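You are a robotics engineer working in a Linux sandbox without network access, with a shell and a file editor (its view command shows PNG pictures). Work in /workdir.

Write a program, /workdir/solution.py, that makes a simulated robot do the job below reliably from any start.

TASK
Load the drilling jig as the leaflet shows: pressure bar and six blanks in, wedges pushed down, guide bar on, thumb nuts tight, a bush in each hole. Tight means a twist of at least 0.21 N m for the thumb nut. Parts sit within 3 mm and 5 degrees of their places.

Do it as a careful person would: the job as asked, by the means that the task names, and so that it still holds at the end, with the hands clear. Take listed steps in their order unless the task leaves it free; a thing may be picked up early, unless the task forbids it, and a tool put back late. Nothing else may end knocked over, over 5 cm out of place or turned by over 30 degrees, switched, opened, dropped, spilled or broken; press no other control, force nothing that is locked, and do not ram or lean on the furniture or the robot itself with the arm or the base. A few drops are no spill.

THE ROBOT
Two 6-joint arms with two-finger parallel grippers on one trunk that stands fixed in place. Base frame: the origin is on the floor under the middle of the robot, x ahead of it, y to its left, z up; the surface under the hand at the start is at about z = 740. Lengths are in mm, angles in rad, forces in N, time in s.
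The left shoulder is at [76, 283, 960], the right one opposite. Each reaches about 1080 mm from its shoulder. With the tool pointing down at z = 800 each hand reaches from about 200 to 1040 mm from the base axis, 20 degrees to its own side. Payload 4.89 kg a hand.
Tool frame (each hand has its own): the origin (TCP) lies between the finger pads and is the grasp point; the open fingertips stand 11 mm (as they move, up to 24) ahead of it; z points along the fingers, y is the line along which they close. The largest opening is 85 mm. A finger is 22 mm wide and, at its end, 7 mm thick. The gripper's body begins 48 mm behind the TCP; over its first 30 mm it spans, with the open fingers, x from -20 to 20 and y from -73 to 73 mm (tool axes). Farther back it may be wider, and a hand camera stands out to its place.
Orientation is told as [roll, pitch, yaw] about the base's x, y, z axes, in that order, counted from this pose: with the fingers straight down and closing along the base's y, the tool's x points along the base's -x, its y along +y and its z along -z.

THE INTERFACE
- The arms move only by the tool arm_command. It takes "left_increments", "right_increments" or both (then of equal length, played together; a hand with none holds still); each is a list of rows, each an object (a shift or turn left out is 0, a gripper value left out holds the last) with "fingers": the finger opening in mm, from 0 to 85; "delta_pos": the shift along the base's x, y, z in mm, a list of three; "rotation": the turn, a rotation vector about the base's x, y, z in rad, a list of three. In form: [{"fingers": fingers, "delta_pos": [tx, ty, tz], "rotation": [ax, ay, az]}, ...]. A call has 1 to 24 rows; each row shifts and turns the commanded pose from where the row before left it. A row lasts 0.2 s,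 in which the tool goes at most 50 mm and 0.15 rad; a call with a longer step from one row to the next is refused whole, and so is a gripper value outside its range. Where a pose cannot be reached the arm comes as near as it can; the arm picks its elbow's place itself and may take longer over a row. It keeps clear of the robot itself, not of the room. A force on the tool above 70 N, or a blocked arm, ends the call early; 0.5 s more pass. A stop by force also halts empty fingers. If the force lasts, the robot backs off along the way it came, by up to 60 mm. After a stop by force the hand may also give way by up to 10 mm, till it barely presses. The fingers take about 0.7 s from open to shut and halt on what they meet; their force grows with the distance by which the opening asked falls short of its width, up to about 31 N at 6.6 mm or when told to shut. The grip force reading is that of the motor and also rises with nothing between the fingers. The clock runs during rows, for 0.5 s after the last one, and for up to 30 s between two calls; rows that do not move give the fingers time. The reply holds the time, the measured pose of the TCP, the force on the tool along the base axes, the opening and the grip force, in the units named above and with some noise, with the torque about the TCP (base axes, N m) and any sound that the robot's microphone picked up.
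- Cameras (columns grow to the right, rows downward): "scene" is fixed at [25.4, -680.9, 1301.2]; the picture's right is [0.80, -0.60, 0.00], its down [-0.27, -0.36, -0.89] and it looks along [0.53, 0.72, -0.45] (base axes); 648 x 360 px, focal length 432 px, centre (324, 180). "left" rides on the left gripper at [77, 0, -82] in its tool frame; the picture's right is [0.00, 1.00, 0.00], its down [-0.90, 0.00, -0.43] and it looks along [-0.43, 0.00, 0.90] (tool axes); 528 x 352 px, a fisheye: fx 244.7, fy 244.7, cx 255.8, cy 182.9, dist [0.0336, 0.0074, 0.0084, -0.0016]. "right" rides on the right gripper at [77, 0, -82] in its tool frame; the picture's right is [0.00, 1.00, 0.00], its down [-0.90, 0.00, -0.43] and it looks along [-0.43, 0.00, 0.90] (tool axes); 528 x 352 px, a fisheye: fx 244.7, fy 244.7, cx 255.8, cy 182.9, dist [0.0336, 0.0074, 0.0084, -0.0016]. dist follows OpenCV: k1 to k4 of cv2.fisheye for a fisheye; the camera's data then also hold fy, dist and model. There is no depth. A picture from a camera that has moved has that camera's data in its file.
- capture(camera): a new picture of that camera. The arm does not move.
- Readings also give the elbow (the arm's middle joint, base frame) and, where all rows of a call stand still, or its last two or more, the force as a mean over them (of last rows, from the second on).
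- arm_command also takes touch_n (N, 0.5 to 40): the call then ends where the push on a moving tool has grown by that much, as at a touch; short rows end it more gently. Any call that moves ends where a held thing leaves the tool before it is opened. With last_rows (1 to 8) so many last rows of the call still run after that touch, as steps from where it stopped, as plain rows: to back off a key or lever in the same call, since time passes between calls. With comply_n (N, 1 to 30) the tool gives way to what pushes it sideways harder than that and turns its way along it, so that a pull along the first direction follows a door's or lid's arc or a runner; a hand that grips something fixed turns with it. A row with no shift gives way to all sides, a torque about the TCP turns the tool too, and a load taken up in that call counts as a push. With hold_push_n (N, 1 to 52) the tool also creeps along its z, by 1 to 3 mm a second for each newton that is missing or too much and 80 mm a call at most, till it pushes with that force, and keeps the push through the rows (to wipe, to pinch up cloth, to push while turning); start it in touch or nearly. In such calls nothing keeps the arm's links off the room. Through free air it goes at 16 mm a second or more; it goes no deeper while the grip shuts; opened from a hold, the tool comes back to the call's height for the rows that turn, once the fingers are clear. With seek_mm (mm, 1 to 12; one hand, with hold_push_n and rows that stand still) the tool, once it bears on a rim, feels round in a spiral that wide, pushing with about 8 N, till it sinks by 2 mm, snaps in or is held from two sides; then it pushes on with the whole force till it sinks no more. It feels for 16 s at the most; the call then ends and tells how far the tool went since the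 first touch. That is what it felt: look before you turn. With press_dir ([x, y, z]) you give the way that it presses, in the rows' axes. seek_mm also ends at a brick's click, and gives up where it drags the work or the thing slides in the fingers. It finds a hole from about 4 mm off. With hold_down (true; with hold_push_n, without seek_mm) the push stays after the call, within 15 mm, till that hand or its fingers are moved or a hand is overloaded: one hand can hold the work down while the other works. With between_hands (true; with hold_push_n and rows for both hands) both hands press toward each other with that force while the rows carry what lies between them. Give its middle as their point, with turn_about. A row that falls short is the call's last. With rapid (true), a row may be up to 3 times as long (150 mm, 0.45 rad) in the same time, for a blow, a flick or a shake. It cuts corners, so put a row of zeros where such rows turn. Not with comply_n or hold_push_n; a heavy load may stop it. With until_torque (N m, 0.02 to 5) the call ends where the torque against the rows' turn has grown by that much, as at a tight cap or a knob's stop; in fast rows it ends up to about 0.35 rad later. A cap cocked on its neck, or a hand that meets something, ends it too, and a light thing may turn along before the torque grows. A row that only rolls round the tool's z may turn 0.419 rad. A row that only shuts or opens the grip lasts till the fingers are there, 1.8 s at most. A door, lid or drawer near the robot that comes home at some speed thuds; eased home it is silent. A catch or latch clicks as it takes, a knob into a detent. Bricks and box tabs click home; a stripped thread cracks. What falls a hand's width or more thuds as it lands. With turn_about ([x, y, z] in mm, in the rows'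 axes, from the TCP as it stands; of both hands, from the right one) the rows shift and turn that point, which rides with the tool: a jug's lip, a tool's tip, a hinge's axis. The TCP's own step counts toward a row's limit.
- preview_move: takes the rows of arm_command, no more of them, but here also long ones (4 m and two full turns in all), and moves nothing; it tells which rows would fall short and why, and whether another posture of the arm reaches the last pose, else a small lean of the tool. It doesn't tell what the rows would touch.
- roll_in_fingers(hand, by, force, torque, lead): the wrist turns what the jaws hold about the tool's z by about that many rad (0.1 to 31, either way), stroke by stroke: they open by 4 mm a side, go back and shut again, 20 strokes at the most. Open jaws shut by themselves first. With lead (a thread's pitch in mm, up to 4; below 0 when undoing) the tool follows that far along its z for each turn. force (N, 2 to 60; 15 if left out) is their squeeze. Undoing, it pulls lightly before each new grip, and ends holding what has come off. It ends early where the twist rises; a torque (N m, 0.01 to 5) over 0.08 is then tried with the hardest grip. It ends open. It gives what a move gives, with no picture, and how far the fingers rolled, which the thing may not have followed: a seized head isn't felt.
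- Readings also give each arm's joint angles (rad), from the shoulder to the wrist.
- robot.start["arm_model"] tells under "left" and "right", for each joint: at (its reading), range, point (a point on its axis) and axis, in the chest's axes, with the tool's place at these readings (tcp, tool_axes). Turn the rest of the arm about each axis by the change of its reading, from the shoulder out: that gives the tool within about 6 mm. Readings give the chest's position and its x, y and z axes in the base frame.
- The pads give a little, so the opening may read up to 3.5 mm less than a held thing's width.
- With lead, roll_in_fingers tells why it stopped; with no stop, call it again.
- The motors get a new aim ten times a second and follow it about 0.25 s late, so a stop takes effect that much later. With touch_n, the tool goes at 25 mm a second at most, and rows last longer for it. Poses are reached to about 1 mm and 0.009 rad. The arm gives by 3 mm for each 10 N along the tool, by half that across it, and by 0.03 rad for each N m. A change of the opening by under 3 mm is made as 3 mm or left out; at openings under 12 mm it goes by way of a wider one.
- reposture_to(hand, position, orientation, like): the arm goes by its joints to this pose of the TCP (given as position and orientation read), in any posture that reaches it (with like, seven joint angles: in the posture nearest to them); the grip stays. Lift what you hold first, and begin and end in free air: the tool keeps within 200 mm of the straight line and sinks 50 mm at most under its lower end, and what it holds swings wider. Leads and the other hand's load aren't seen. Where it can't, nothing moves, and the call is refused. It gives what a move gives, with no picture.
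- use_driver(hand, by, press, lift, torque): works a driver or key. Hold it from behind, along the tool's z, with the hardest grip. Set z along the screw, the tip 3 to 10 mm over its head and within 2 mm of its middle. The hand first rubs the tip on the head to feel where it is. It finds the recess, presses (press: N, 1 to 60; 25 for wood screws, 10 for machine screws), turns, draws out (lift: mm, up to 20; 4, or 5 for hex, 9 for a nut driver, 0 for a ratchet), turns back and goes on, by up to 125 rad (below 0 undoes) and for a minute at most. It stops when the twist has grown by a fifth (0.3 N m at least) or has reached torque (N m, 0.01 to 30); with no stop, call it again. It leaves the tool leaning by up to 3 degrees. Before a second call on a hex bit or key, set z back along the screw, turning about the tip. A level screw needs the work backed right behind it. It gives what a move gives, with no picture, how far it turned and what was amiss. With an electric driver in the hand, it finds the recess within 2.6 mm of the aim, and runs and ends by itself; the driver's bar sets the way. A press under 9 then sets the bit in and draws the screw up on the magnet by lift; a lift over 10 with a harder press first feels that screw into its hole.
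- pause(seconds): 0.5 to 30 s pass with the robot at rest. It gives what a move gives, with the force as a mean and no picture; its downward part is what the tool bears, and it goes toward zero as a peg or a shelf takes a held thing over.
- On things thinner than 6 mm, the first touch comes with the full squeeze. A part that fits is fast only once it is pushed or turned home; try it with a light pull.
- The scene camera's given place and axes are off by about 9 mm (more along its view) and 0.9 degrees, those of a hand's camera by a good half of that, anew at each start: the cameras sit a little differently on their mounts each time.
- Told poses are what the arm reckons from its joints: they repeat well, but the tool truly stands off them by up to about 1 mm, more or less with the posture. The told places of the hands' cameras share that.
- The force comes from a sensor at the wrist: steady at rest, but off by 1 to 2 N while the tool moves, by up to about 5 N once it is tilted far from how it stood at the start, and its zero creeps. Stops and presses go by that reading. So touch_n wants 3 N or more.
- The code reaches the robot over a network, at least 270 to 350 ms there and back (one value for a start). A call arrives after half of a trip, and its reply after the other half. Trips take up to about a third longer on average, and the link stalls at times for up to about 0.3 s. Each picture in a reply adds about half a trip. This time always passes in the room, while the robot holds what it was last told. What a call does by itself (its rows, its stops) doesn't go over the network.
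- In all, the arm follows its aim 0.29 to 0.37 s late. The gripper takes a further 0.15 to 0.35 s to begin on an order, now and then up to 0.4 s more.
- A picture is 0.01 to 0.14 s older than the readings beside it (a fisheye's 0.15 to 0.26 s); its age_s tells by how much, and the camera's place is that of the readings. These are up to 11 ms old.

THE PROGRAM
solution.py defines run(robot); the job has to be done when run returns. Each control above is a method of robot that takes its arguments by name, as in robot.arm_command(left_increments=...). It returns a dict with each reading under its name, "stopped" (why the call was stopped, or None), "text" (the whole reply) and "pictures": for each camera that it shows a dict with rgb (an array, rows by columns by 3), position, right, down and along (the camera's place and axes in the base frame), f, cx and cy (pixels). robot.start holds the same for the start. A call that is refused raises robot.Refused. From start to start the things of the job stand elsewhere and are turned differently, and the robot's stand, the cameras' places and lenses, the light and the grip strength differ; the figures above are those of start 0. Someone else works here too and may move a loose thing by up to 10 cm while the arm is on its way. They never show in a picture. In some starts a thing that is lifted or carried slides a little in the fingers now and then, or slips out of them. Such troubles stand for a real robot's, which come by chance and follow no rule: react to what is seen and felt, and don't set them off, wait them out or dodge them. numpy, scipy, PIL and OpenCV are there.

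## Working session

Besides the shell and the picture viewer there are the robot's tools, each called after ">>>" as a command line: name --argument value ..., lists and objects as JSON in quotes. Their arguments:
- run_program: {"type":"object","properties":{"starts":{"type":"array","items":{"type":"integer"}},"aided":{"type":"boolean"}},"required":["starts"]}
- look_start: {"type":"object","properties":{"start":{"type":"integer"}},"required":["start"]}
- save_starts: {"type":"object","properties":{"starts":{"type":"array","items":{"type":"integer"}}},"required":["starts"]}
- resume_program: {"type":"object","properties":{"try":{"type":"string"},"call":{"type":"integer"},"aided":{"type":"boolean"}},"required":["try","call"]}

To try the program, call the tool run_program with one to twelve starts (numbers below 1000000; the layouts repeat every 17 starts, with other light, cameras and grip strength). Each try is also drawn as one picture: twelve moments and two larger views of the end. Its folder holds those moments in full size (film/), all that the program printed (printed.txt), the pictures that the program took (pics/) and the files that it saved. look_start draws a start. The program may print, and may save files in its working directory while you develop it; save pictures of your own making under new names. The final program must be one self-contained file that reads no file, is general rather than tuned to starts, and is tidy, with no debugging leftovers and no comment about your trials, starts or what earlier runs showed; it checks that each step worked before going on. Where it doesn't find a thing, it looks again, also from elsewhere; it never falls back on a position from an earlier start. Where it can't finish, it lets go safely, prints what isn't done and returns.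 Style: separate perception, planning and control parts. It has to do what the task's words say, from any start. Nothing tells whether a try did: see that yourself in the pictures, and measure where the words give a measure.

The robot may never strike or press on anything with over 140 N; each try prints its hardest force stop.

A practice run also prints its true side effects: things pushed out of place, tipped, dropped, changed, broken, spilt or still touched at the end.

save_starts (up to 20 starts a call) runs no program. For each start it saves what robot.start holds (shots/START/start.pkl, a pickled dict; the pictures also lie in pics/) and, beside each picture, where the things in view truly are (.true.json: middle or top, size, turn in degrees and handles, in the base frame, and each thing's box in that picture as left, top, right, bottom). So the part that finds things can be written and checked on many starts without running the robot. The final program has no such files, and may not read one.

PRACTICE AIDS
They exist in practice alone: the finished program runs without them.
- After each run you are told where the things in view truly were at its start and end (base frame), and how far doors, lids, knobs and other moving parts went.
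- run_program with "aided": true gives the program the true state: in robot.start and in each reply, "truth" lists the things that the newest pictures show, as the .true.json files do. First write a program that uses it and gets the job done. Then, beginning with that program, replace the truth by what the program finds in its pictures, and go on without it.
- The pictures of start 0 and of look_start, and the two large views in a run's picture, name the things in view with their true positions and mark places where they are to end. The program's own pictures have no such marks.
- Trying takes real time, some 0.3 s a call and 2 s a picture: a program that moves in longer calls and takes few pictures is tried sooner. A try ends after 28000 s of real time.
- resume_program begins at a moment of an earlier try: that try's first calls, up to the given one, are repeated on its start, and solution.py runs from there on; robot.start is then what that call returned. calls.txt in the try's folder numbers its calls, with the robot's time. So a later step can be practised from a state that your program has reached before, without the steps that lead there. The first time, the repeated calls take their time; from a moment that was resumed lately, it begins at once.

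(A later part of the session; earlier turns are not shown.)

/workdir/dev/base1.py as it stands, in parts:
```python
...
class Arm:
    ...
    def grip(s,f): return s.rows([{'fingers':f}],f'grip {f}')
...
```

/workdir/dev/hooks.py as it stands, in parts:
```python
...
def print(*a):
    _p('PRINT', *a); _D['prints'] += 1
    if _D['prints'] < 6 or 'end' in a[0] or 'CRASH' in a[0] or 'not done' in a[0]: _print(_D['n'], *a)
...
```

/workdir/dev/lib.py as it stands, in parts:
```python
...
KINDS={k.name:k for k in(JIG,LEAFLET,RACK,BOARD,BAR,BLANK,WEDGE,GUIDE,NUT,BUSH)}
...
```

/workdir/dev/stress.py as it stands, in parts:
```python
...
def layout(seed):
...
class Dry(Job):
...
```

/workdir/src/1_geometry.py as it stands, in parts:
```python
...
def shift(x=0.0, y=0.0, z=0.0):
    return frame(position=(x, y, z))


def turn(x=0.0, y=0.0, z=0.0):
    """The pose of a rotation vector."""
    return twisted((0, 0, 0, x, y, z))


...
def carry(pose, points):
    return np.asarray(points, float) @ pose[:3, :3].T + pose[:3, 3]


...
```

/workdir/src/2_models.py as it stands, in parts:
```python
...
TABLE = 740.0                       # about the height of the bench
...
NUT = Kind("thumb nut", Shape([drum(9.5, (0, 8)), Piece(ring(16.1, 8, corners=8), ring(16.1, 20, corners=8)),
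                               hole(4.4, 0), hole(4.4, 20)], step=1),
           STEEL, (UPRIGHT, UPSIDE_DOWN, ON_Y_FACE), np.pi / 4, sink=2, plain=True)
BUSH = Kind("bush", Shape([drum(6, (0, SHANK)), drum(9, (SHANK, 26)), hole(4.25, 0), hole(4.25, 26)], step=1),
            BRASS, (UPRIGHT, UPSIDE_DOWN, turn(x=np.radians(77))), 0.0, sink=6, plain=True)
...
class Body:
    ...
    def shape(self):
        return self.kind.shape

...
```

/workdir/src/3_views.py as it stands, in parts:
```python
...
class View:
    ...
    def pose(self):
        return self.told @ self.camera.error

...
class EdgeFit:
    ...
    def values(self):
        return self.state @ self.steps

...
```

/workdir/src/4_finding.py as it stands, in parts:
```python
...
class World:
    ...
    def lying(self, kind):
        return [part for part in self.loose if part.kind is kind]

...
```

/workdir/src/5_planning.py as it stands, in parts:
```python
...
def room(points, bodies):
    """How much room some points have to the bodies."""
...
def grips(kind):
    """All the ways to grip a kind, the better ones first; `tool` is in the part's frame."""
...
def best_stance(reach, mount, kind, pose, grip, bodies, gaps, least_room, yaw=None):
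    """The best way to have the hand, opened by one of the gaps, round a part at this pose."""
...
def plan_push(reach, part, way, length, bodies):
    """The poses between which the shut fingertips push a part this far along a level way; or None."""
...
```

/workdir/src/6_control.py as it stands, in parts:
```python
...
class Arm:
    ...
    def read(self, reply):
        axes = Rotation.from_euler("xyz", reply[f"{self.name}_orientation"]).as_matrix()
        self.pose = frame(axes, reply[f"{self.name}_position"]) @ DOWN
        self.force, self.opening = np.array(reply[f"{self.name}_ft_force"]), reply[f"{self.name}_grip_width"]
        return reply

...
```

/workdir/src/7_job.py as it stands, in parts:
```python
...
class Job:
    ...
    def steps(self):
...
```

```bash
cd /workdir; cat src/7_job.py
```

```text
# ======================================================================================
# The job
# ======================================================================================

ATTEMPTS, MOVES = 5, 6      # the tries at a step, and the moves of a part within one
LIFT = 35.0                 # a part is lifted this far gently
TIGHT, THREAD = 0.37, 1.25  # the twist asked for on a thumb nut (N m), and its thread's pitch
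WEDGING = (24, 34, 44)      # the pushes on a wedge, till it is down

SURVEY = {"right": ((500, -400), (700, -400), (680, -150), (500, -150)),
          "left": ((500, 350), (680, 350), (680, 120), (500, 120))}
# Attitudes of the hand for looking at something: yaw, and lean about the base's x and y.
ALL_ROUND = ((1.57, 0, 0), (0, 0.4, 0), (0, 0, -0.45), (0, 0, 0), (0, -0.4, 0), (-1.57, 0, 0))
SIDES = ((1.57, 0, -0.3), (0, 0, -0.4), (-1.57, 0, -0.3))
CLOSER = ((1.57, 0, 0), (0, 0, 0), (-1.57, 0, 0))
# Where a part is tried, along and across the jig, till it goes in.
DODGES = ((0, 0), (1.2, 0), (-1.2, 0), (0, -1.3), (0, 1.3), (1.8, 1.5), (-1.8, -1.5), (-1.8, 1.5), (1.8, -1.5))


class Job:
    def __init__(self, robot):
        self.left, self.right = Arm(robot, "left"), Arm(robot, "right")
        self.arms = (self.right, self.left)
        self.world = World()

    # ---- getting about ----

    def travel(self, arm, goal, opening=None):
        """Takes a hand, with what it holds, over everything to the goal; the other one makes room."""
        for other in self.arms:
            if other is not arm and np.linalg.norm(other.aim[:3, 3] - other.home[:3, 3]) > 20:
                self._travel(other, other.home)
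        self._travel(arm, goal, opening)

    def _travel(self, arm, goal, opening=None):
        load = carry(arm.held, arm.part.shape.cloud) if arm.part else None
        up, *rest = route(arm.reach, arm.aim, goal, max(arm.opening, opening or 0), self.world.bodies(), load)
        if opening is not None and up[2, 3] > arm.aim[2, 3] + 1:
            arm.go(up)
        arm.go(up, *rest, opening=opening)

    # ---- looking ----

    def look_from(self, arm, poses):
        views = []
        for pose in poses:
            self.travel(arm, pose, 85)
            views.append(arm.look())
        return views

    def survey(self, arm, yaw=0.0):
        return self.look_from(arm, [pointing((x, y, TABLE + 320), yaw) for x, y in SURVEY[arm.name]])

    def look_at(self, arm, target, distance, attitudes):
        for distance in (distance, distance + 50, distance + 100):
            poses = looks_at(arm.reach, arm.camera.mount, target, distance, attitudes, self.world.bodies())
            if len(poses) > len(attitudes) / 2:
                break
        return self.look_from(arm, poses)

    def find_fixture(self, kind, views, count, least):
        """Finds a fixture in the views, or else in new ones from other sides."""
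        doubt = (4, 4, 0, 0, 0, 0.03) if all(view.camera.calibrated for view in views) else (8, 8, 7, 0, 0, 0.03)
        for yaw in (None, 1.2, -1.2):
            if yaw:
                views = [view for arm in self.arms for view in self.survey(arm, yaw)]
            body = find_fixture(kind, views, doubt, count, self.world.bodies())
            if body.score > least:
                return body
        raise Trouble(f"the {kind.name} is not to be found")

    def take_stock(self):
        """Finds everything on the bench, and the true places of the hands' cameras."""
        world = self.world = World()
        self._travel(self.left, self.left.home)
        right, left = (self.survey(arm) for arm in self.arms)
        world.jig = self.find_fixture(JIG, right, 4, 0.33)
        world.leaflet = self.find_fixture(LEAFLET, right, 4, 0.4)
        views = right + left
        for arm, own in ((self.left, left), (self.right, right)):
            close = self.look_at(arm, carry(world.jig.pose, (0, -10, 60)), 280, ALL_ROUND)
            world.jig = calibrate(arm.camera, own, close, world.jig)
            if world.jig.score < 0.35:
                raise Trouble(f"the {arm.name} camera does not make out the jig")
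            views += close
        world.leaflet = fit_body(world.leaflet, views, (8, 8, 0, 0, 0, 0.02), [world.jig])
        world.leaflet.pose[2, 3] = TABLE
        world.rack = self.find_fixture(RACK, views, 2, 0.35)
        world.loose = find_racked(world.rack, views, [world.jig])
        world.board = self.find_fixture(BOARD, views, 2, 0.45)
        world.find_parts(views)

    def search_near(self, arm, kind, place, span=140):
        views = self.look_at(arm, np.r_[place[:2], TABLE + 10], 200 + span * 0.7, CLOSER)
        self.world.find_again(kind, views, [(value - span, value + span) for value in place[:2]], checked=True)

    def search_everywhere(self, kind):
        for yaw in (0.0, 1.4, -1.4):
            self.world.find_again(kind, [view for arm in self.arms for view in self.survey(arm, yaw)], BENCH)
            if not self.world.missing(kind):
                return
        if not self.world.lying(kind):
            raise Trouble(f"no {kind.name} is to be found")

    def sits(self, arm, seat):
        """Looks whether a part is at its seat, from where the hand is and then from other sides."""
        view = arm.look()
        self.world.refit_jig(view)
        return (self.world.shows_seated(seat, [view])
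                or self.world.shows_seated(seat, self.look_at(arm, self.world.seated[seat].middle, 200, SIDES)))

    # ---- handling a part ----

    def arms_for(self, part):
        return self.arms[::-1] if self.world.racked(part) or part.middle[1] > 170 else self.arms

    def plan(self, parts, ways):
        """The first of the parts that one of the ways can move, with the arm, the move and its maker."""
        for part in sorted(parts, key=lambda part: -part.score):
            for (planner, make), arm in itertools.product(ways, self.arms_for(part)):
                move = planner(arm.reach, arm.camera.mount, part, self.world.bodies(part))
                if move:
                    return part, arm, move, make
        return None

    def move_one(self, parts, *ways):
        """Moves one of the parts in one of the ways, or else into the open. Tells whether there was room to.

        If it is gone, or if it is not yet sure how one of them lies, it looks for that instead.
        """
        for part in parts:
            if not (part.upright or part.checked):
                self.search_near(self.arms_for(part)[0], part.kind, part.middle, 30)
                return True
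        planned = self.plan(parts, (*ways, (plan_setting_down, self.put_aside)))
        if not planned:
            return any(self.shove(arm, part) for part in parts for arm in self.arms_for(part))
        part, arm, move, make = planned
        if self.pick(arm, part, move):
            make(arm, move)
        else:
            self.world.loose.remove(part)
            self.search_near(arm, part.kind, part.middle)
        return True

    def clear_round_jig(self):
        """Brings into the open what the loaded jig would leave no room to grip."""
        reaches = [arm.reach for arm in self.arms]
        for kind in (GUIDE, NUT, BUSH):
            if self.world.missing(kind):
                self.search_everywhere(kind)
            for _ in range(2 * MOVES):
                if not self.move_one([part for part in self.world.lying(kind)
                                      if hemmed_in(reaches, self.right.camera.mount, part, self.world)]):
                    break

    def pick(self, arm, part, move):
        """Looks at a part from close by and grips it. Tells whether it was still there."""
        grip, opening, planned = move.grip, move.pick.opening, part.pose
        self.travel(arm, hover_over(arm.reach, move.pick.pose @ grip.tool, opening, self.world.bodies()), opening)
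        if not self.world.refit_part(part, arm.look()):
            return False
        tool = part.pose @ inverse(planned) @ move.pick.pose @ grip.tool
        if hand_room(arm.reach, tool, opening, self.world.bodies(part)) < 0.5:
            raise Trouble(f"the {part.kind.name} lies nearer to something than it seemed")
        arm.go(shift(z=arm.aim[2, 3] - tool[2, 3] - 8) @ tool)
        if arm.feel(tool, touch=4) and arm.pose[2, 3] > tool[2, 3] + 3:
            raise Trouble(f"the fingers met something over the {part.kind.name}")
        x, _, z = (inverse(arm.pose) @ tool)[:3, 3]
        self.world.loose.remove(part)
        arm.take(part, shift(x, 0, z) @ inverse(grip.tool), grip.width)
        return True

    def sight_load(self, arm):
        """Sees how the part lies between the pads. Gives the view."""
        view = arm.look()
        held, support = fit_held(arm.part.kind, arm.held, view, self.world.bodies())
        if support > SEEN:
            arm.held = held
        arm.part.pose = view.tool @ arm.held
        return view

    def set_down(self, arm, goal, opening):
        """Stands or lays what the hand holds on the bench."""
        self.travel(arm, shift(z=45) @ goal @ inverse(arm.held))
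        self.sight_load(arm)
        tool = goal @ inverse(arm.held)
        arm.go(shift(z=10) @ tool, step=12)
        arm.feel(shift(z=-4) @ tool, touch=3, step=1.2)
        self.world.loose.append(Body(arm.let_go(opening).kind, goal, score=1.0))
        arm.rise(50, step=10)

    def lift_out(self, arm, height=LIFT):
        if not arm.lift(height):
            raise Trouble(f"the {arm.part.kind.name} is stuck")

    def put_aside(self, arm, move):
        self.lift_out(arm)
        self.set_down(arm, move.place.pose, move.place.opening)

    def shove(self, arm, part):
        """Pushes a part that cannot be gripped into the open, and finds it again. Tells whether there was room to."""
        push = plan_shove(arm.reach, arm.camera.mount, part, self.world.bodies(part))
        if push:
            self.travel(arm, hover_over(arm.reach, push[0], 0, self.world.bodies()), 0)
            if not arm.feel(push[0], touch=4):
                arm.feel(push[1], touch=10)
            self.world.loose.remove(part)
            pushed = (arm.pose - push[0])[:3, 3]
            arm.go(shift(*-4 * unit(pushed * (1, 1, 0))) @ arm.aim)
            arm.rise(50, step=12)
            self.search_near(arm, part.kind, part.middle + pushed)
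        return bool(push)

    # ---- putting a part in ----

    def height_over(self, arm, seat):
        """How far the held part's middle is over where it would be in its seat."""
        middle = seat.kind.shape.middle
        return carry(arm.pose @ arm.held, middle)[2] - carry(seat.pose(self.world.jig), middle)[2]

    def feel_for_stop(self, arm, tool):
        """Dips one end of the pressure bar and slides it up to its stop. Gives the tool's true place."""
        jig, dip = self.world.jig.pose, STOP_TOP - FLOOR - 7
        corner = BAR_SEAT.pose(self.world.jig) @ shift(x=BAR.shape.size[0] / 2)

        def dipped(x, z):
            return nudge(tool, (x, 0, z, 0, 0.07, 0), corner)

        arm.go(dipped(-4, BAR_SEAT.mouth + 4))
        arm.feel(dipped(-4, dip), step=3)
        if arm.pose[2, 3] > dipped(-4, dip)[2, 3] + 3 or not arm.feel(dipped(7, dip), touch=3.5, step=0.5):
            return tool
        found = (arm.pose - dipped(0, dip))[:3, 3] @ jig[:3, 0]
        tool = nudge(tool, (found - 0.6, 0, 0, 0, 0, 0), jig)
        arm.play(arm.reach.between(arm.aim, shift(z=dip - 3) @ tool, 1))
        return tool

    def sink(self, arm, seat):
        """Feels straight down to the seat from where the part is. Tells whether it is in."""
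        arm.feel(shift(z=-3 - self.height_over(arm, seat)) @ arm.pose, touch=seat.touch, step=2)
        return self.height_over(arm, seat) < seat.slack

    def rub_onto_studs(self, arm, seat):
        """Rubs the guide bar about on the studs' tips, in ever wider loops, till it has sunk over both."""
        along, across = self.world.jig.pose[:3, :2].T
        for sway in (2.5, 3.5, 4.5, 5.5, 6.5, 6.5):
            arm.rub([shift(*min(sway, 4.5) * np.cos(angle) * along + sway * np.sin(angle) * across) @ arm.aim
                     for angle in np.linspace(0, 2 * np.pi, 17)] + [arm.aim])
            if self.height_over(arm, seat) < 7:
                break
        return self.sink(arm, seat)

    def twist_home(self, arm, seat, tool):
        """Twists a bush that sticks in its hole to and fro, as far as the hand has room, till it is down."""
        def turned(pose, angle):
            return nudge(pose, (0, 0, 0, 0, 0, angle), shift(*(tool @ arm.held)[:3, 3]))

        def is_clear(angle):
            pose = turned(shift(z=1) @ tool, angle)
            return arm.reach.can(pose) and hand_room(arm.reach, pose, arm.width + 5, self.world.bodies()) > 1

        now = 0.0
        for most in (0.5, -0.5, 1.0, -1.0):
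            angle = max(itertools.takewhile(is_clear, np.linspace(0, most, 6)[1:]), key=abs, default=0.0)
            arm.rub([turned(arm.aim, part) for part in np.linspace(0, angle - now, 17)])
            now = angle
            if self.height_over(arm, seat) < 2.5:
                break
        return self.sink(arm, seat)

    def lower(self, arm, seat, tool):
        """Feels the held part's way down to where the tool would have it seated. Tells whether it is in."""
        if seat is GUIDE_SEAT:
            return self.rub_onto_studs(arm, seat)
        arm.feel(shift(z=-3) @ tool, touch=seat.touch, step=2)
        if seat.kind is NUT and not arm.seek(5):
            return False
        if seat.kind is BUSH and 2.5 < self.height_over(arm, seat) < SHANK - 1:
            return self.twist_home(arm, seat, tool)
        return self.height_over(arm, seat) < seat.slack

    def insert(self, arm, seat, likeness):
        """Brings the held part over its seat, sights both, and tries it there and round about."""
        def tool_at(dodge=(0, 0)):
            return seat.pose(self.world.jig) @ shift(*dodge) @ likeness @ inverse(arm.held)

        self.travel(arm, shift(z=seat.entry) @ tool_at())
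        for dodge in DODGES:
            self.world.refit_jig(self.sight_load(arm), arm.part)
            tool = tool_at(dodge)
            if seat is BAR_SEAT:
                tool = self.feel_for_stop(arm, tool)
            else:
                arm.go(shift(z=seat.mouth + 5) @ tool, step=12)
            if self.lower(arm, seat, tool):
                return
            self.lift_out(arm, seat.entry - self.height_over(arm, seat))
        raise Trouble(f"the {seat.kind.name} does not go in")

    def tighten(self, arm):
        """Runs the nut between the fingers down its stud till it is tight, which leaves the hand open."""
        if not any(arm.screw(TIGHT, THREAD) for _ in range(6)):
            raise Trouble("a thumb nut does not get tight")
        arm.part = None

    def put_in(self, seat, arm, move):
        """Puts the held part into its seat and leaves it there. If it is then not seen there, it is sought."""
        world, part, opening = self.world, arm.part, move.place.opening
        if arm.lift(LIFT):
            self.insert(arm, seat, inverse(seat.pose(world.jig)) @ move.place.pose)
        elif not (world.stands_in(part, seat) and self.lower(arm, seat, shift(z=-self.height_over(arm, seat)) @ arm.aim)):
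            raise Trouble(f"the {seat.kind.name} is stuck")
        if hand_room(arm.reach, shift(z=2) @ arm.pose, opening, world.bodies()) < 1:
            opening = arm.width + 4.5
        if seat.kind is NUT:
            self.tighten(arm)
        else:
            arm.let_go(opening)
        part.pose = shift(z=max(self.height_over(arm, seat), 0) * (seat.kind is WEDGE)) @ seat.pose(world.jig)
        world.seated[seat] = part
        arm.rise(50, step=12)
        if seat.kind is not WEDGE and not self.sits(arm, seat):
            self.search_near(arm, seat.kind, world.seated.pop(seat).middle)

    def fill(self, seat):
        """Gets a part into a seat, if need be by way of an open place."""
        for _ in range(MOVES):
            if not self.world.lying(seat.kind):
                self.search_everywhere(seat.kind)
            to_seat = partial(plan_move, goals=[seat.pose(self.world.jig)], most_lean=seat.kind in (BLANK, WEDGE))
            if not self.move_one(self.world.parts_for(seat), (to_seat, partial(self.put_in, seat))):
                raise Trouble(f"there is no room to grip the {seat.kind.name}")
            if seat in self.world.seated:
                return
        raise Trouble(f"the {seat.kind.name} is not to be brought to the jig")

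    def recover(self):
        """Gets the hands empty and clear after a step that did not work."""
        for arm in self.arms:
            if arm.part and arm.holds() and arm.lift(LIFT):
                part = replace(arm.part, pose=arm.pose @ arm.held)
                spot = free_spot(arm.reach, part, self.world.bodies())
                self.set_down(arm, part.kind.resting(frame(part.pose[:3, :3]), *spot), arm.width + 10)
            elif arm.part:
                part = arm.let_go(min(max(arm.opening, arm.width) + 8, 85))
                arm.rise(40, step=12)
                self.search_near(arm, part.kind, part.middle)

    # ---- pushing things home ----

    def poke_over(self, point, quarters, height, *touched):
        """Brings shut fingertips over a point. Gives the arm, and the pose that has them at the point."""
        for arm in self.arms[::-1]:
            tool = plan_poke(arm.reach, self.world.jig, point, quarters, self.world.bodies(*touched))
            if arm.reach.can(shift(z=CROSSING - point[2]) @ tool):
                self.travel(arm, shift(z=height) @ tool, 0)
                return arm, tool
        raise Trouble("the jig is out of reach")

    def close_up_bar(self):
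        """Pushes the pressure bar up to the blanks, which opens the notches for the wedges."""
        jig = self.world.jig
        arm, tool = self.poke_over(carry(jig.pose, (0, -50, FLOOR + 20)), (1,), 45)
        if arm.feel(tool) or not arm.feel(nudge(tool, (0, 20, 0, 0, 0, 0), jig.pose), touch=10, step=1):
            raise Trouble("the pressure bar is not felt where it should be")
        arm.go(tool, shift(z=45) @ tool, step=12)
        self.world.seated[BAR_SEAT].pose = jig.pose @ shift(0, -20.5, FLOOR)

    def push_wedge(self, seat):
        """Pushes a wedge down to its place with the shut fingertips."""
        wedge, place = self.world.seated[seat], seat.pose(self.world.jig)
        arm, tool = self.poke_over(carry(place, (0, 0, WEDGE.shape.size[2])), range(4), seat.slack + 10, wedge)
        down = (arm.feel(shift(z=-8) @ tool, step=2)
                and any(arm.press(force) and arm.pose[2, 3] < tool[2, 3] + 1.5 for force in WEDGING))
        wedge.pose = shift(z=arm.pose[2, 3] - tool[2, 3]) @ place
        arm.rise(50, step=12)
        if not down:
            raise Trouble("a wedge does not go down")

    # ---- the whole ----

    def inspect(self):
        """Looks the loaded jig over; a nut or bush that is not home is put in again."""
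        arm, world = self.right, self.world
        views = self.look_at(arm, carry(world.jig.pose, (0, -20, 100)), 260, SIDES)
        for seat in SEATS:
            if seat not in world.seated:
                self.fill(seat)
            elif not (world.shows_seated(seat, views) or self.sits(arm, seat)):
                if seat.kind in (NUT, BUSH):
                    self.search_near(arm, seat.kind, world.seated.pop(seat).middle)
                raise Trouble(f"the {seat.kind.name} is not seen at its place")

    def steps(self):
        def filling(seats):
            return [(f"{seat.kind.name} in place", partial(self.fill, seat)) for seat in seats]

        # Each wedge is pushed twice, since the other one's push may ease it.
        return [("things found", self.take_stock), ("room made", self.clear_round_jig),
                *filling([BAR_SEAT, *BLANK_SEATS]),
                ("pressure bar against the blanks", self.close_up_bar), *filling(WEDGE_SEATS),
                *[("wedge pushed down", partial(self.push_wedge, seat)) for seat in WEDGE_SEATS * 2],
                *filling([GUIDE_SEAT, *NUT_SEATS, *BUSH_SEATS]), ("last look", self.inspect)]

    def attempt(self, step):
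        """Tries a step a few times, each time with empty hands. Tells whether it worked."""
        for _ in range(ATTEMPTS):
            try:
                self.recover()
                step()
                return True
            except Trouble as trouble:
                print(f"trouble: {trouble}")
        return False

    def withdraw(self):
        for arm in self.arms:
            self._travel(arm, arm.home)


def run(robot):
    job = Job(robot)
    steps = job.steps()
    while steps and job.attempt(steps[0][1]):
        del steps[0]
    if not job.attempt(job.withdraw):
        steps.append(("hands clear", None))
    if steps:
        print("not done: " + ", ".join(name for name, _ in steps))
```

```bash
cd /workdir; cat src/6_control.py; cat dev/stress.py; cat dev/build.sh
```

```text
# ======================================================================================
# Control
# ======================================================================================

GIVE = 0.33  # how far the arm gives for each newton along the tool


class Arm:
    """One arm with its hand and camera. `aim` is the pose that it was last told to take."""

    def __init__(self, robot, name):
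        self.robot, self.name = robot, name
        self.read(robot.start)
        self.aim, self.checks = self.pose, np.ones(6)
        self.reach = Reach(np.add(robot.start["arm_model"][name]["point"][0], robot.start["chest position"]))
        self.camera = Camera(robot.start["pictures"][name], self.pose)
        self.home = pointing((480, 400 * self.reach.side, TABLE + 340))
        self.part, self.held, self.width = None, None, None

    def read(self, reply):
        axes = Rotation.from_euler("xyz", reply[f"{self.name}_orientation"]).as_matrix()
        self.pose = frame(axes, reply[f"{self.name}_position"]) @ DOWN
        self.force, self.opening = np.array(reply[f"{self.name}_ft_force"]), reply[f"{self.name}_grip_width"]
        return reply

    def call(self, control, **arguments):
        try:
            return getattr(self.robot, control)(**arguments)
        except self.robot.Refused as refusal:
            raise Trouble(f"{control} was refused: {refusal}") from refusal

    def forget_aim(self, axes=slice(None)):
        """After a stop or a move of the robot's own making, the aim is about where the tool is."""
        self.checks[axes] = 0
        self.aim = nudge(self.aim, self._lag() * (self.checks == 0), shift(*self.aim[:3, 3]))

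    def _lag(self):
        return np.r_[self.pose[:3, 3] - self.aim[:3, 3], rotation_vector(self.pose[:3, :3] @ self.aim[:3, :3].T)]

    def _check_aim(self):
        """At rest in free air the tool stands at its aim but for a small error, which is averaged out."""
        self.checks = np.minimum(self.checks + 1, 5)
        self.aim = nudge(self.aim, self._lag() / self.checks, shift(*self.aim[:3, 3]))

    def play(self, poses, opening=None, **options):
        """Takes the aim through the poses, a row for each. Tells why it stopped, if it did."""
        for first in range(0, len(poses), 24):
            rows, aim = [], self.aim
            for pose in poses[first:first + 24]:
                rows.append({"delta_pos": (pose[:3, 3] - aim[:3, 3]).tolist(),
                             "rotation": rotation_vector(pose[:3, :3] @ aim[:3, :3].T).tolist()})
                aim = pose
            if opening is not None:
                rows[0]["fingers"] = float(opening)
            stopped = self.read(self.call("arm_command", **{f"{self.name}_increments": rows}, **options))["stopped"]
            self.aim = aim
            if stopped:
                return stopped
        return None

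    def go(self, *corners, opening=None, step=STEP):
        """Moves through free air and comes to rest."""
        poses = []
        for start, end in zip((self.aim, *corners), corners):
            if not np.allclose(start, end, atol=1e-4):
                poses += self.reach.between(start, end, step) + [end]
        stopped = self.play(poses + [corners[-1]] * 2, opening)
        if stopped or np.linalg.norm(self._lag()[:3]) > 12:
            self.forget_aim()
            raise Trouble(f"the {self.name} arm did not arrive: {stopped}")
        self._check_aim()
        self.check_hold()

    def rise(self, height, step=STEP):
        self.go(shift(z=height) @ self.aim, step=step)

    def feel(self, goal, touch=5, step=5):
        """Goes straight to the goal, or till it touches. Tells whether it touched."""
        way = np.abs(unit(goal[:3, 3] - self.aim[:3, 3]))
        stopped = self.play(self.reach.between(self.aim, goal, step), touch_n=touch)
        if stopped:
            self.forget_aim(np.flatnonzero(way > 0.2))
        self.check_hold()
        return bool(stopped)

    def lift(self, height):
        """Lifts what the hand holds. Tells whether that came free."""
        if self.feel(shift(z=height) @ self.aim, touch=20):
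            return False
        self.go(self.aim)
        return True

    def press(self, force):
        """Presses down on what the tool touches. Tells whether that came to bear the force."""
        for _ in range(6):
            goal = shift(z=-GIVE * (force + 1 - self.force[2])) @ self.aim
            self.play(self.reach.between(self.aim, goal, 2) + [goal] * 3)
            if self.force[2] > force - 2:
                return True
        return False

    def seek(self, width):
        """Feels round on a rim for its hole. Tells whether what the hand holds is then caught in that."""
        stopped = self.play([self.aim] * 3, hold_push_n=8, seek_mm=width)
        self.forget_aim()
        self.check_hold()
        return "sank" in (stopped or "") or self.is_caught()

    def is_caught(self):
        """Takes the load off the tool, and feels whether it is held from two sides."""
        place = self.pose
        self.aim = shift(*-GIVE * self.force * (0.5, 0.5, 1)) @ place
        self.play([place] * 3)
        return all(self.feel(shift(y=side) @ place, step=1) for side in (4.5, -4.5))

    def rub(self, poses):
        """Goes through the poses at whatever height makes it push down lightly."""
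        self.play([self.aim] * 2 + poses + [poses[-1]] * 3, hold_push_n=4)
        self.forget_aim([2])
        self.check_hold()

    def set_fingers(self, opening):
        self.play([self.aim], opening)

    def take(self, part, held, width):
        """Shuts the fingers on a part that lies at `held` in the tool's frame."""
        self.set_fingers(0)
        self.part, self.held, self.width = part, held, width
        self.check_hold()

    def holds(self):
        return -4 < self.opening - self.width < 3

    def check_hold(self):
        if self.part and not self.holds():
            raise Trouble(f"the {self.name} hand does not hold the {self.part.kind.name} as it should")

    def let_go(self, opening):
        part, self.part = self.part, None
        part.pose = self.pose @ self.held
        self.set_fingers(opening)
        return part

    def screw(self, torque, lead):
        """Turns on what lies between the fingers. Tells whether the twist rose to the torque."""
        reply = self.read(self.call("roll_in_fingers", hand=self.name, by=31, force=15, lead=lead, torque=torque))
        self.forget_aim()
        if self.opening < self.width - 4:
            raise Trouble(f"the {self.name} hand has nothing to turn")
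        return "twist" in (reply["stopped"] or "")

    def look(self):
        return View(self.call("capture", camera=self.name)["pictures"][self.name], self.camera, self.opening)
"""stress.py FIRST LAST: runs the job's planning on random layouts, with parts teleported."""
exec(open('/workdir/dev/lib.py').read())
S=pickle.load(open('/workdir/runs/048_start57/start.pkl','rb')); MOUNT=run_log('048_start57'); MOUNT=next(iter(MOUNT.values()))['mount']
def gap(b,others):
    P=carry(b.pose,b.shape.cloud)
    return min(min(o.distance(P).min(),b.distance(carry(o.pose,o.shape.cloud[::3])).min()) for o in others)
def layout(seed):
    r=np.random.default_rng(seed); B=bodies_of(seed%17); w=World()
    w.jig,w.leaflet,w.board=(next(b for b in B if b.kind is k) for k in (JIG,LEAFLET,BOARD))
    jx,jy=w.jig.pose[:2,3]
    def put(kind,rest,xs,ys,yaws,least):
        while True:
            b=Body(kind,kind.resting(rest,r.uniform(*xs),r.uniform(*ys),r.uniform(*yaws)),r.uniform(.6,.9),True)
            if gap(b,w.bodies())>least and (np.hypot(*b.middle[:2])<960): return b
    w.rack=put(RACK,UPRIGHT,(480,720),(jy+200,jy+310),(1.0,2.1),3)
    if r.random()<.5: w.rack=w.rack.reversed()
    near=sorted(SLOTS,key=lambda s:(round(carry(w.rack.pose@shift(s[0],0,0),(0,0,0))[1]),carry(w.rack.pose,(*s,0))[0]))
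    w.loose=[Body(WEDGE if i<2 else BLANK,w.rack.pose@shift(*s,SLOT_FLOOR),r.uniform(.4,.6)) for i,s in enumerate(near)]
    w.loose.append(put(GUIDE,UPRIGHT,(370,720),(jy-260,jy+20),(0,np.pi),6))
    w.loose.append(put(BAR,UPRIGHT,(380,640),(jy-150,jy+190),(0,np.pi),1))
    for kind,n in ((NUT,2),(BUSH,6)):
        for _ in range(n):
            i=r.choice(3,p=(.9,.03,.07)); w.loose.append(put(kind,kind.rests[i],(330,900),(-540,jy+90),(0,6.28),3 if i==2 else 8))
    return w
MOVE={GUIDE:float(os.environ.get("M",.5)),BUSH:.6*float(os.environ.get("M",.5))}
class Fake:
    def __init__(s,name):
        s.name=name; s.reach=Reach(np.add(S['arm_model'][name]['point'][0],S['chest position'])); s.camera=type('C',(),{'mount':MOUNT}); s.part=None
        s.home=s.aim=pointing((480,400*s.reach.side,TABLE+340)); s.opening=85
    def go(s,*c,opening=None,**k): s.aim=s.pose=c[-1]; s.opening=s.opening if opening is None else opening
class Dry(Job):
    def __init__(s,w): s.left,s.right=Fake('left'),Fake('right'); s.arms=(s.right,s.left); s.world=w; s.notes=[]; s.moved=False; s.r=np.random.default_rng(int(w.rack.pose[0,3]*1000))
    def pick(s,arm,part,move):
        tool=move.pick.pose@move.grip.tool; s.last=part
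        s.travel(arm,hover_over(arm.reach,tool,move.pick.opening,s.world.bodies()),move.pick.opening)
        if part.kind in (GUIDE,BUSH) and s.r.random()<MOVE[part.kind] and not s.moved:
            s.moved=True
            for _ in range(200):
                a,d=s.r.uniform(0,6.28),s.r.uniform(30,100); rest=part.kind.rests[2] if part.kind is BUSH and s.r.random()<.4 else UPRIGHT
                b=Body(part.kind,part.kind.resting(rest,*(part.middle[:2]+d*np.array([np.cos(a),np.sin(a)])),np.radians(yaw_of(part.pose)) if part.kind is GUIDE else a*7))
                if gap(b,s.world.bodies(part))>4 and b.middle[0]>330: part.pose=b.pose; s.notes.append('moved '+part.kind.name[:4]); return True and None
        s.world.loose.remove(part); arm.part,arm.held,arm.opening=part,inverse(move.grip.tool),move.grip.width; arm.aim=shift(z=LIFT)@tool
        return True
    def search_near(s,arm,kind,place,span=140): s.world.loose.append(s.last)
    def put_aside(s,arm,move):
        s.notes.append('aside '+arm.part.kind.name[:4]); s.travel(arm,shift(z=45)@move.place.pose@move.grip.tool); s.drop(arm,move)
    def shove(s,arm,part):
        push=plan_shove(arm.reach,arm.camera.mount,part,s.world.bodies(part))
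        if push:
            s.travel(arm,hover_over(arm.reach,push[0],0,s.world.bodies()),0); d=(push[1]-push[0])[:3,3]; s.notes.append(f'SHOVE {part.kind.name[:4]} {d.round()}'); part.pose=shift(*(d-4*unit(d)))@part.pose; arm.aim=shift(z=50)@push[1]
        return bool(push)
    def drop(s,arm,move):
        part,arm.part=arm.part,None; part.pose=move.place.pose; part.score=1; part.checked=True; s.world.loose.append(part); arm.aim=shift(z=50)@move.place.pose@move.grip.tool
    def put_in(s,seat,arm,move):
        s.travel(arm,shift(z=seat.entry)@move.place.pose@move.grip.tool)
        part,arm.part=arm.part,None; part.pose=seat.pose(s.world.jig); s.world.seated[seat]=part; arm.aim=shift(z=50)@move.place.pose@move.grip.tool
    def close_up_bar(s): s.world.seated[BAR_SEAT].pose=s.world.jig.pose@shift(0,-20.5,FLOOR)
    def push_wedge(s,seat): pass
if __name__=='__main__':
  for seed in (range(int(sys.argv[1]),int(sys.argv[2])) if len(sys.argv)==3 else map(int,sys.argv[1:])):
    j=Dry(layout(seed)); t=time.time(); res='ok'
    for name,step in j.steps()[1:-1]:
        try: step()
        except Trouble as e:
            kind=next((k for k in KINDS.values() if k.name in name),None)
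            res=f'FAIL {name}: {e} '+' '.join(f'{b.middle[:2].round()} up{b.pose[2,2]:.1f} gap{gap(b,j.world.bodies(b)):.0f}' for b in j.world.lying(kind)); break
    print(seed,res,j.notes,f'{time.time()-t:.0f}s',flush=True)
#!/bin/bash
# build.sh final | dev [extra.py]
cd /workdir
cat src/[0-9]_*.py > solution.py
if [ "$1" = dev ]; then cat dev/hooks.py ${2:-} >> solution.py; fi
python3 -m py_compile solution.py && wc -l solution.py
```

```bash
cd /workdir; cat src/4_finding.py
```

```text
# ======================================================================================
# Perception: finding the things
# ======================================================================================

# The support from which a fit counts, from which it leaves no doubt, and that of a big thing in plain view.
SEEN, SURE, PLAIN = 0.25, 0.4, 0.65


def chart(views, area, pitch, height, colour, known):
    """The views, less the known bodies, laid on a level plane. What lies in it stays sharp."""
    grid = level_grid(area, pitch, height)
    layers, weights = np.zeros(grid.shape, np.float32), np.full(grid.shape[:2], 0.02, np.float32)
    for view in views:
        pixels, sight = view.project(grid), view.pose[:3, 3] - grid
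        steepness = np.maximum(unit(sight)[..., 2], 0).astype(np.float32)
        weight = sample(view.besides(known), pixels, cv2.INTER_NEAREST) * steepness ** 4
        edges = edge_field(sample(view.image, pixels), 3 * view.grain)
        layers += np.dstack([edges, sample(view.coloured(colour), pixels)]) * weight[..., None]
        weights += weight
    return cv2.GaussianBlur(layers / weights[..., None], (0, 0), 0.7)


def stencil(shape, pose, pitch):
    """What a chart holds round a shape that lies at its middle."""
    half, fine = int(shape.radius / pitch) + 6, 4
    canvas = np.zeros(((2 * half + 1) * fine,) * 2, np.float32)
    for low, high, style in shape.pieces:
        corners = (carry(pose, np.vstack([low, high]))[:, :2] / pitch + half + 0.5) * fine - 0.5
        if style != "hole" or abs(pose[2, 2]) > 0.9:
            cv2.fillConvexPoly(canvas, cv2.convexHull(np.rint(corners).astype(np.int32)), float(style != "hole"))
    inside = cv2.resize(canvas, None, fx=1 / fine, fy=1 / fine, interpolation=cv2.INTER_AREA)
    edges = edge_field(inside, 0.3)
    around = cv2.dilate(inside, np.ones((9, 9))) - cv2.dilate(inside, np.ones((3, 3)))
    return np.dstack([edges / np.linalg.norm(edges, axis=2).sum(), inside / inside.sum() - around / around.sum()]) / 2


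def candidates(kind, rest, views, area, count, known):
    """The poses on the bench, within a half turn from this rest, in which the views look most like the kind."""
    sought = replace(kind, shape=kind.marks or kind.shape)
    corners = carry(sought.resting(rest), sought.shape.corners)
    reach = np.linalg.norm(corners[:, :2], axis=1).max()
    pitch, period = np.clip(reach / 40, 2, 4), kind.period if abs(rest[2, 2]) > 0.9 else np.pi
    layers = chart(views, area, pitch, corners[:, 2].max() - kind.sink, kind.colour, known)
    best, best_yaw = np.full(layers.shape[:2], -1.0), np.zeros(layers.shape[:2])
    for yaw in np.arange(0, period + 1e-9, min(2.5 * pitch / reach, 0.4)):
        pattern = stencil(sought.shape, sought.resting(rest, yaw=yaw), pitch)
        padded = cv2.copyMakeBorder(layers, *[len(pattern) // 2] * 4, cv2.BORDER_CONSTANT)
        likeness = cv2.matchTemplate(padded, pattern, cv2.TM_CCORR)
        best_yaw[likeness > best] = yaw
        best = np.maximum(best, likeness)
    found = []
    for _ in range(count):
        _, score, _, (column, row) = cv2.minMaxLoc(best)
        x, y = area[0][0] + column * pitch, area[1][0] + row * pitch
        found.append(Body(kind, sought.resting(rest, x, y, best_yaw[row, column]), score))
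        covered = (column, row) + 1.6 * (carry(found[-1].pose, sought.shape.corners)[:, :2] - (x, y)) / pitch
        cv2.fillConvexPoly(best, cv2.convexHull(np.rint(covered).astype(np.int32)), -1)
    return found


def find_fixture(kind, views, doubt, count=1, others=()):
    """The jig, the leaflet, the rack or the board, whichever way round it stands."""
    found = []
    for body in candidates(kind, UPRIGHT, views, BENCH, count, others):
        for start in (body, body.reversed()):
            fitted = fit_body(start, views, doubt, others)
            found.append(Body(kind, fitted.pose, (body.score + 2 * fitted.score) / 3))
    return max(found, key=lambda body: body.score)


def fit_body(body, views, doubt, others=(), axes=np.eye(3)):
    """Fits a body that stands in the room. `doubt` is for its shifts along and turns about `axes`."""
    about = frame(axes, body.middle)
    fit = EdgeFit(body.kind, views, lambda values, view: inverse(view.pose) @ nudge(body.pose, values, about),
                  doubt, others).search().search(0.3).refine()
    return Body(body.kind, nudge(body.pose, fit.values, about), fit.support())


def calibrate(camera, far, close, jig):
    """Corrects a camera's place on its hand by its views of the jig; gives the jig as it sees it."""
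    start = shift(z=TABLE - jig.pose[2, 3]) @ jig.pose

    def relative(values, view):
        return inverse(view.told @ twisted(values[6:])) @ start @ twisted(values[:6])

    fit = EdgeFit(JIG, far, relative, (8, 8, 0.3, 0.001, 0.001, 0.03, 5, 5, 8, 0.008, 0.008, 0.008))
    fit.search().search(0.4).refine((5, 3))
    fit.views = close
    fit.search(0.7).search(0.3).refine((6, 5, 4, 3))
    camera.error, camera.calibrated = twisted(fit.values[6:]), True
    fit.views = far + close
    for view in fit.views:
        view.mask_hand()
    fit.refine((3, 2, 2, 1.5))
    camera.error = twisted(fit.values[6:])
    return Body(JIG, start @ twisted(fit.values[:6]), fit.support())


def fit_held(kind, held, view, others):
    """Fits a part between the pads, which let it slide and swing. Small changes are taken for noise."""
    pads = shift(z=fingertip(view.opening) - 8)

    def relative(values, view):
        return inverse(view.pose) @ view.tool @ nudge(held, values, pads)

    near = EdgeFit(kind, [view], relative, (0.25 + 2 * abs(view.tool[2, 0]), 0.25, 2, 0.004, 0.015, 0.004), others)
    wide = EdgeFit(kind, [view], relative, (3, 0.25, 4, 0.004, 0.06, 0.004), others)
    near.search(1.5).search(0.4).refine()
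    wide.search(1.3).search(0.3).search(0.1).refine()
    fit = wide if wide.support() > 1.25 * near.support() + 0.08 else near
    clear = np.abs(fit.values) > (1, np.inf, 2.8, np.inf, 0.035, np.inf)
    return nudge(held, fit.values * clear, pads), fit.support()


def flat_doubt(kind, pose, shift_doubt):
    """The doubt of a thing on a level surface: it may be shifted, and turned if that shows."""
    shows_turn = kind.period > 0 or abs(pose[2, 2]) < 0.9
    return shift_doubt, shift_doubt, 0, 0, 0, shows_turn * min(shift_doubt / kind.shape.radius, 0.25)


def overlaps(body, others):
    """Whether the middle of the body lies in one of the others, or the middle of one in it."""
    return any(min(other.distance(body.middle[None])[0], body.distance(other.middle[None])[0]) < 1 for other in others)


def patch_shares(bodies, views, others):
    """How well each body and the patches of its colour that it touches cover each other."""
    shares, weights = np.zeros(len(bodies)), np.ones(len(bodies))
    for view in views:
        shown = view.besides(others)
        for index, body in enumerate(bodies):
            own = (view.silhouette(body.shape, body.pose) & shown) > 0
            if own.any():
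                _, labels = cv2.connectedComponents((view.coloured(body.kind.colour) > 0.5) & shown)
                patch = np.isin(labels, labels[own]) & (labels > 0)
                shares[index] += own.sum() * (own & patch).sum() / (own | patch).sum()
                weights[index] += own.sum()
    return shares / weights


def find_lying(kind, views, area, count, others):
    """About `count` things on the bench that look like the kind in any of its ways to lie, the surest first."""
    seen = []
    for rest in [*kind.rests, *(turn(z=np.pi) @ rest for rest in kind.rests if abs(rest[2, 2]) < 0.9)]:
        for body in candidates(kind, rest, views, area, count + 2, others):
            if body.score > 0.2 and not overlaps(body, others):
                fitted = fit_body(body, views, flat_doubt(kind, body.pose, 2.5), others)
                seen.append(Body(kind, fitted.pose, (body.score + 2 * fitted.score) / 3))
    if kind is BUSH:  # the ends of wooden slats have much its colour and width
        for body, share in zip(seen, patch_shares(seen, views, others)):
            body.score *= min(share / 0.7, 1)
    found = []
    for body in sorted(seen, key=lambda body: -body.score):
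        if body.score > 0.3 and not overlaps(body, found):
            found.append(body)
    return found


def find_racked(rack, views, others):
    """The blanks and wedges that stand in the rack's slots."""
    def standing(kind, x, y, neighbours):
        body = Body(kind, rack.pose @ shift(x, y, SLOT_FLOOR))
        return fit_body(body, views, (0.7, 0.7, 0, 0, 0, 0.01), [rack, *neighbours, *others])

    found = []
    for _ in range(2):
        found = [max((standing(kind, *slot, found[:i] + found[i + 1:]) for kind in (BLANK, WEDGE)),
                     key=lambda body: body.score) for i, slot in enumerate(SLOTS)]
    return [body for body in found if body.score > 0.25]


class World:
    """What is known to stand on the bench, and how views change that."""

    def __init__(self):
        self.jig = self.leaflet = self.rack = self.board = None
        self.loose, self.seated = [], {}
        self.first_views, self.first_parts = [], []

    def bodies(self, *without):
        known = [self.jig, self.leaflet, self.rack, self.board, *self.loose, *self.seated.values()]
        return [body for body in known if body and body not in without]

    def lying(self, kind):
        return [part for part in self.loose if part.kind is kind]

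    def stands_in(self, part, seat):
        return np.hypot(*carry(inverse(seat.pose(self.jig)), part.middle)[:2]) < 6

    def parts_for(self, seat):
        """The loose parts that may go into a seat: all of its kind, unless one stands in it already."""
        return [part for part in self.lying(seat.kind) if self.stands_in(part, seat)] or self.lying(seat.kind)

    def missing(self, kind):
        """How many parts of a kind are neither in the jig nor known to lie somewhere."""
        return sum(seat.kind is kind for seat in SEATS) - sum(body.kind is kind for body in self.bodies())

    def racked(self, part):
        return part.upright and self.rack.distance(carry(part.pose, [(0, 0, 5)]))[0] < 0

    def find_parts(self, views):
        """Finds the parts as they are laid out, and keeps these views."""
        for kind in (BAR, GUIDE, NUT, BUSH):
            self.loose += find_lying(kind, views, BENCH, self.missing(kind), self.bodies())[:self.missing(kind)]
        self.first_views, self.first_parts = views, [replace(part) for part in self.loose]

    def is_foreign(self, body):
        """Whether this is something that lay here all along while all parts of its kind lay elsewhere."""
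        own = [part for part in self.first_parts if part.kind is body.kind and part.score > SURE]
        if len(own) < sum(seat.kind is body.kind for seat in SEATS) or overlaps(body, own):
            return False
        fixtures = [self.jig, self.leaflet]
        return fit_body(body, self.first_views, flat_doubt(body.kind, body.pose, 1.5), fixtures).score > 0.55 * body.score

    def find_again(self, kind, views, area, checked=False):
        """Forgets where the parts of a kind lay on an area of the bench, and finds them in the views."""
        (x0, x1), (y0, y1) = area
        for part in self.lying(kind):
            if x0 < part.middle[0] < x1 and y0 < part.middle[1] < y1 and not self.racked(part):
                self.loose.remove(part)
        found = find_lying(kind, views, area, self.missing(kind) + 2, self.bodies())
        for body in self.find_in_seat(kind, views) + self.find_in_rack(kind, views) + found:
            if self.missing(kind) and not overlaps(body, self.loose) and not self.is_foreign(body):
                self.loose.append(replace(body, checked=checked))

    def find_in_rack(self, kind, views):
        found = find_racked(self.rack, views, [self.jig]) if kind in (BLANK, WEDGE) else []
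        return [body for body in found if body.kind is kind and body.score > SURE]

    def fit_in_seat(self, seat, pose, views):
        """Fits a part that stands in a seat at about this pose. Round a hole or stud, its height shows well."""
        spin = 0.25 if seat.kind is NUT else 0.005
        doubt = (0.3, 0.3, 3, 0.004, 0.004, spin) if seat.kind in (NUT, BUSH) else (0.7, 1.5, 0.7, 0.015, 0.01, spin)
        return fit_body(Body(seat.kind, pose), views, doubt, self.bodies(self.seated.get(seat)), self.jig.pose[:3, :3])

    def find_in_seat(self, kind, views):
        """The part, if any, that stands at some height in the next free seat of its kind."""
        for seat in SEATS:
            if seat.kind is kind and seat not in self.seated and self.missing(kind):
                best = max((self.fit_in_seat(seat, shift(z=height) @ seat.pose(self.jig), views)
                            for height in np.arange(0, seat.mouth, 4)), key=lambda body: body.score)
                return [best] if best.score > (SURE if kind in (NUT, BUSH) else PLAIN) else []
        return []

    def refit_jig(self, view, *in_hand):
        """Finds the jig, or the guide bar on it, as this camera sees it from here; the rest goes along."""
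        mark = self.seated.get(GUIDE_SEAT, self.jig)
        seen = fit_body(mark, [view], (1, 1, 0.5, 0, 0, 0.003), self.bodies(mark) + list(in_hand))
        if seen.score > SEEN:
            change = seen.pose @ np.linalg.inv(mark.pose)
            for body in (self.jig, *self.seated.values()):
                body.pose = change @ body.pose

    def refit_part(self, part, view):
        """Finds a loose part anew, near where it was. Tells whether it is there."""
        doubt = (1.5, 1.5, 0.5, 0.006, 0.006, 0.02) if self.racked(part) else flat_doubt(part.kind, part.pose, 2)
        seen = fit_body(part, [view], doubt, self.bodies(part))
        if seen.score > SEEN:
            part.pose, part.score = seen.pose, seen.score
        return seen.score > SEEN

    def shows_seated(self, seat, views):
        """Whether the views show a part at its seat."""
        part = self.seated[seat]
        seen = self.fit_in_seat(seat, part.pose, views)
        x, y, z = seen.middle - part.middle
        bare = seat is GUIDE_SEAT and NUT_SEATS[0] not in self.seated
        return seen.score > (PLAIN if bare else SEEN) and np.hypot(x, y) < 4 and abs(z) < 2.8
```

```bash
cd /workdir; cat > dev/dbg_shove.py <<'EOF'
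import sys
seeds=list(map(int,sys.argv[1:])); sys.argv=['x']
src=open('/workdir/dev/stress.py').read().split("if __name__")[0]
exec(src)
import cv2
def draw(w,part,name):
    img=np.full((1000,800,3),255,np.uint8)
    def px(P): return np.c_[400-P[:,1]*0.8+0, 1000-(P[:,0]-150)*1.1].astype(int)
    for b in w.bodies():
        P=carry(b.pose,b.shape.cloud)
        q=np.c_[400-P[:,1]*0.7, 800-(P[:,0]-150)*0.7].astype(int)
        for (u,v),z in zip(q,P[:,2]):
            if 0<=u<800 and 0<=v<1000: img[v,u]=(0,0,255) if b is part else (int(max(0,200-(z-TABLE)*1.2)),)*3
    cv2.imwrite(name,cv2.resize(img[200:750,100:800],None,fx=1.5,fy=1.5))
for seed in seeds:
    j=Dry(layout(seed))
    for name,step in j.steps()[1:-1]:
        try: step()
        except Trouble as e:
            kind=next((k for k in KINDS.values() if k.name in name),None)
            print(seed,name,e,j.notes)
            for part in j.world.lying(kind):
                draw(j.world,part,f'/tmp/sh{seed}.png')
                bodies=j.world.bodies(part)
                points, count = carry(part.pose, part.shape.cloud), 16 if part.kind in (NUT, BUSH) else 4
                least, axis = min(room(points, bodies), 5) - 1, part.pose[:3, np.argmax(part.shape.size)]
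                ways = [carry(turn(z=np.arctan2(axis[1], axis[0]) + 2 * np.pi * i / count), X) for i in range(count)]
                for arm in j.arms:
                  for way in ways:
                    s=''
                    for length in (30,60,90,130,180):
                        free=all(room(points + step * way, bodies) > least for step in np.arange(length, 0, -10))
                        if not free: s+='x'; continue
                        push=plan_push(arm.reach,part,way,length,bodies); goal=shift(*length * way) @ part.pose
                        g=any(best_stance(arm.reach, MOUNT, part.kind, goal, grip, bodies, (14,), 5).pose is not None for grip in grips(part.kind) if grip.cost < 1.5)
                        s+='.pgB'[bool(push)+2*g]
                    print('  ',arm.name,way[:2].round(2),s)
            break
EOF
M=0 python3 dev/dbg_shove.py 156 257 265 71 2>&1 | tail -100
```

```text
156 bush in place there is no room to grip the bush ['aside thum', 'aside thum', 'aside thum', 'aside bush', 'aside bush', 'aside bush']
   right [ 0.09 -1.  ] .gggx
   right [ 0.47 -0.89] ggggg
   right [ 0.77 -0.64] ggggg
   right [ 0.95 -0.3 ] ggggg
   right [1.   0.09] xxxxx
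   right [0.89 0.47] xxxxx
   right [0.64 0.77] xxxxx
   right [0.3  0.95] ..xxx
   right [-0.09  1.  ] ..xxx
   right [-0.47  0.89] xxxxx
   right [-0.77  0.64] xxxxx
   right [-0.95  0.3 ] xxxxx
   right [-1.   -0.09] xxxxx
   right [-0.89 -0.47] xxxxx
   right [-0.64 -0.77] xxxxx
   right [-0.3  -0.95] xxxxx
   left [ 0.09 -1.  ] ..g.x
   left [ 0.47 -0.89] .gg..
   left [ 0.77 -0.64] ..g..
   left [ 0.95 -0.3 ] .g...
   left [1.   0.09] xxxxx
   left [0.89 0.47] xxxxx
   left [0.64 0.77] xxxxx
   left [0.3  0.95] ..xxx
   left [-0.09  1.  ] ..xxx
   left [-0.47  0.89] xxxxx
   left [-0.77  0.64] xxxxx
   left [-0.95  0.3 ] xxxxx
   left [-1.   -0.09] xxxxx
   left [-0.89 -0.47] xxxxx
   left [-0.64 -0.77] xxxxx
   left [-0.3  -0.95] xxxxx
257 bush in place there is no room to grip the bush ['aside thum']
   right [0.96 0.27] gggxx
   right [0.79 0.62] gggxx
   right [0.49 0.87] xxxxx
   right [0.12 0.99] xxxxx
   right [-0.27  0.96] xxxxx
   right [-0.62  0.79] xxxxx
   right [-0.87  0.49] xxxxx
   right [-0.99  0.12] .xxxx
   right [-0.96 -0.27] ..ggg
   right [-0.79 -0.62] .g.xx
   right [-0.49 -0.87] ggxxx
   right [-0.12 -0.99] g.xxx
   right [ 0.27 -0.96] g.xxx
   right [ 0.62 -0.79] ggggg
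   right [ 0.87 -0.49] ggggg
   right [ 0.99 -0.12] gggxx
   left [0.96 0.27] ...xx
   left [0.79 0.62] ...xx
   left [0.49 0.87] xxxxx
   left [0.12 0.99] xxxxx
   left [-0.27  0.96] xxxxx
   left [-0.62  0.79] xxxxx
   left [-0.87  0.49] xxxxx
   left [-0.99  0.12] .xxxx
   left [-0.96 -0.27] ...gg
   left [-0.79 -0.62] ...xx
   left [-0.49 -0.87] ..xxx
   left [-0.12 -0.99] ..xxx
   left [ 0.27 -0.96] ..xxx
   left [ 0.62 -0.79] .....
   left [ 0.87 -0.49] .....
   left [ 0.99 -0.12] ...xx
265 guide bar in place there is no room to grip the guide bar ['aside bush']
   right [0.04 1.  ] .....
   right [-1.    0.04] xxxxx
   right [-0.04 -1.  ] xxxxx
   right [ 1.   -0.04] xxxxx
   left [0.04 1.  ] .....
   left [-1.    0.04] xxxxx
   left [-0.04 -1.  ] xxxxx
   left [ 1.   -0.04] xxxxx
71 pressure bar in place there is no room to grip the pressure bar ['aside thum']
   right [-1.    0.05] xxxxx
   right [-0.05 -1.  ] xxxxx
   right [ 1.   -0.05] xxxxx
   right [0.05 1.  ] xxxxx
   left [-1.    0.05] xxxxx
   left [-0.05 -1.  ] xxxxx
   left [ 1.   -0.05] xxxxx
   left [0.05 1.  ] xxxxx
```

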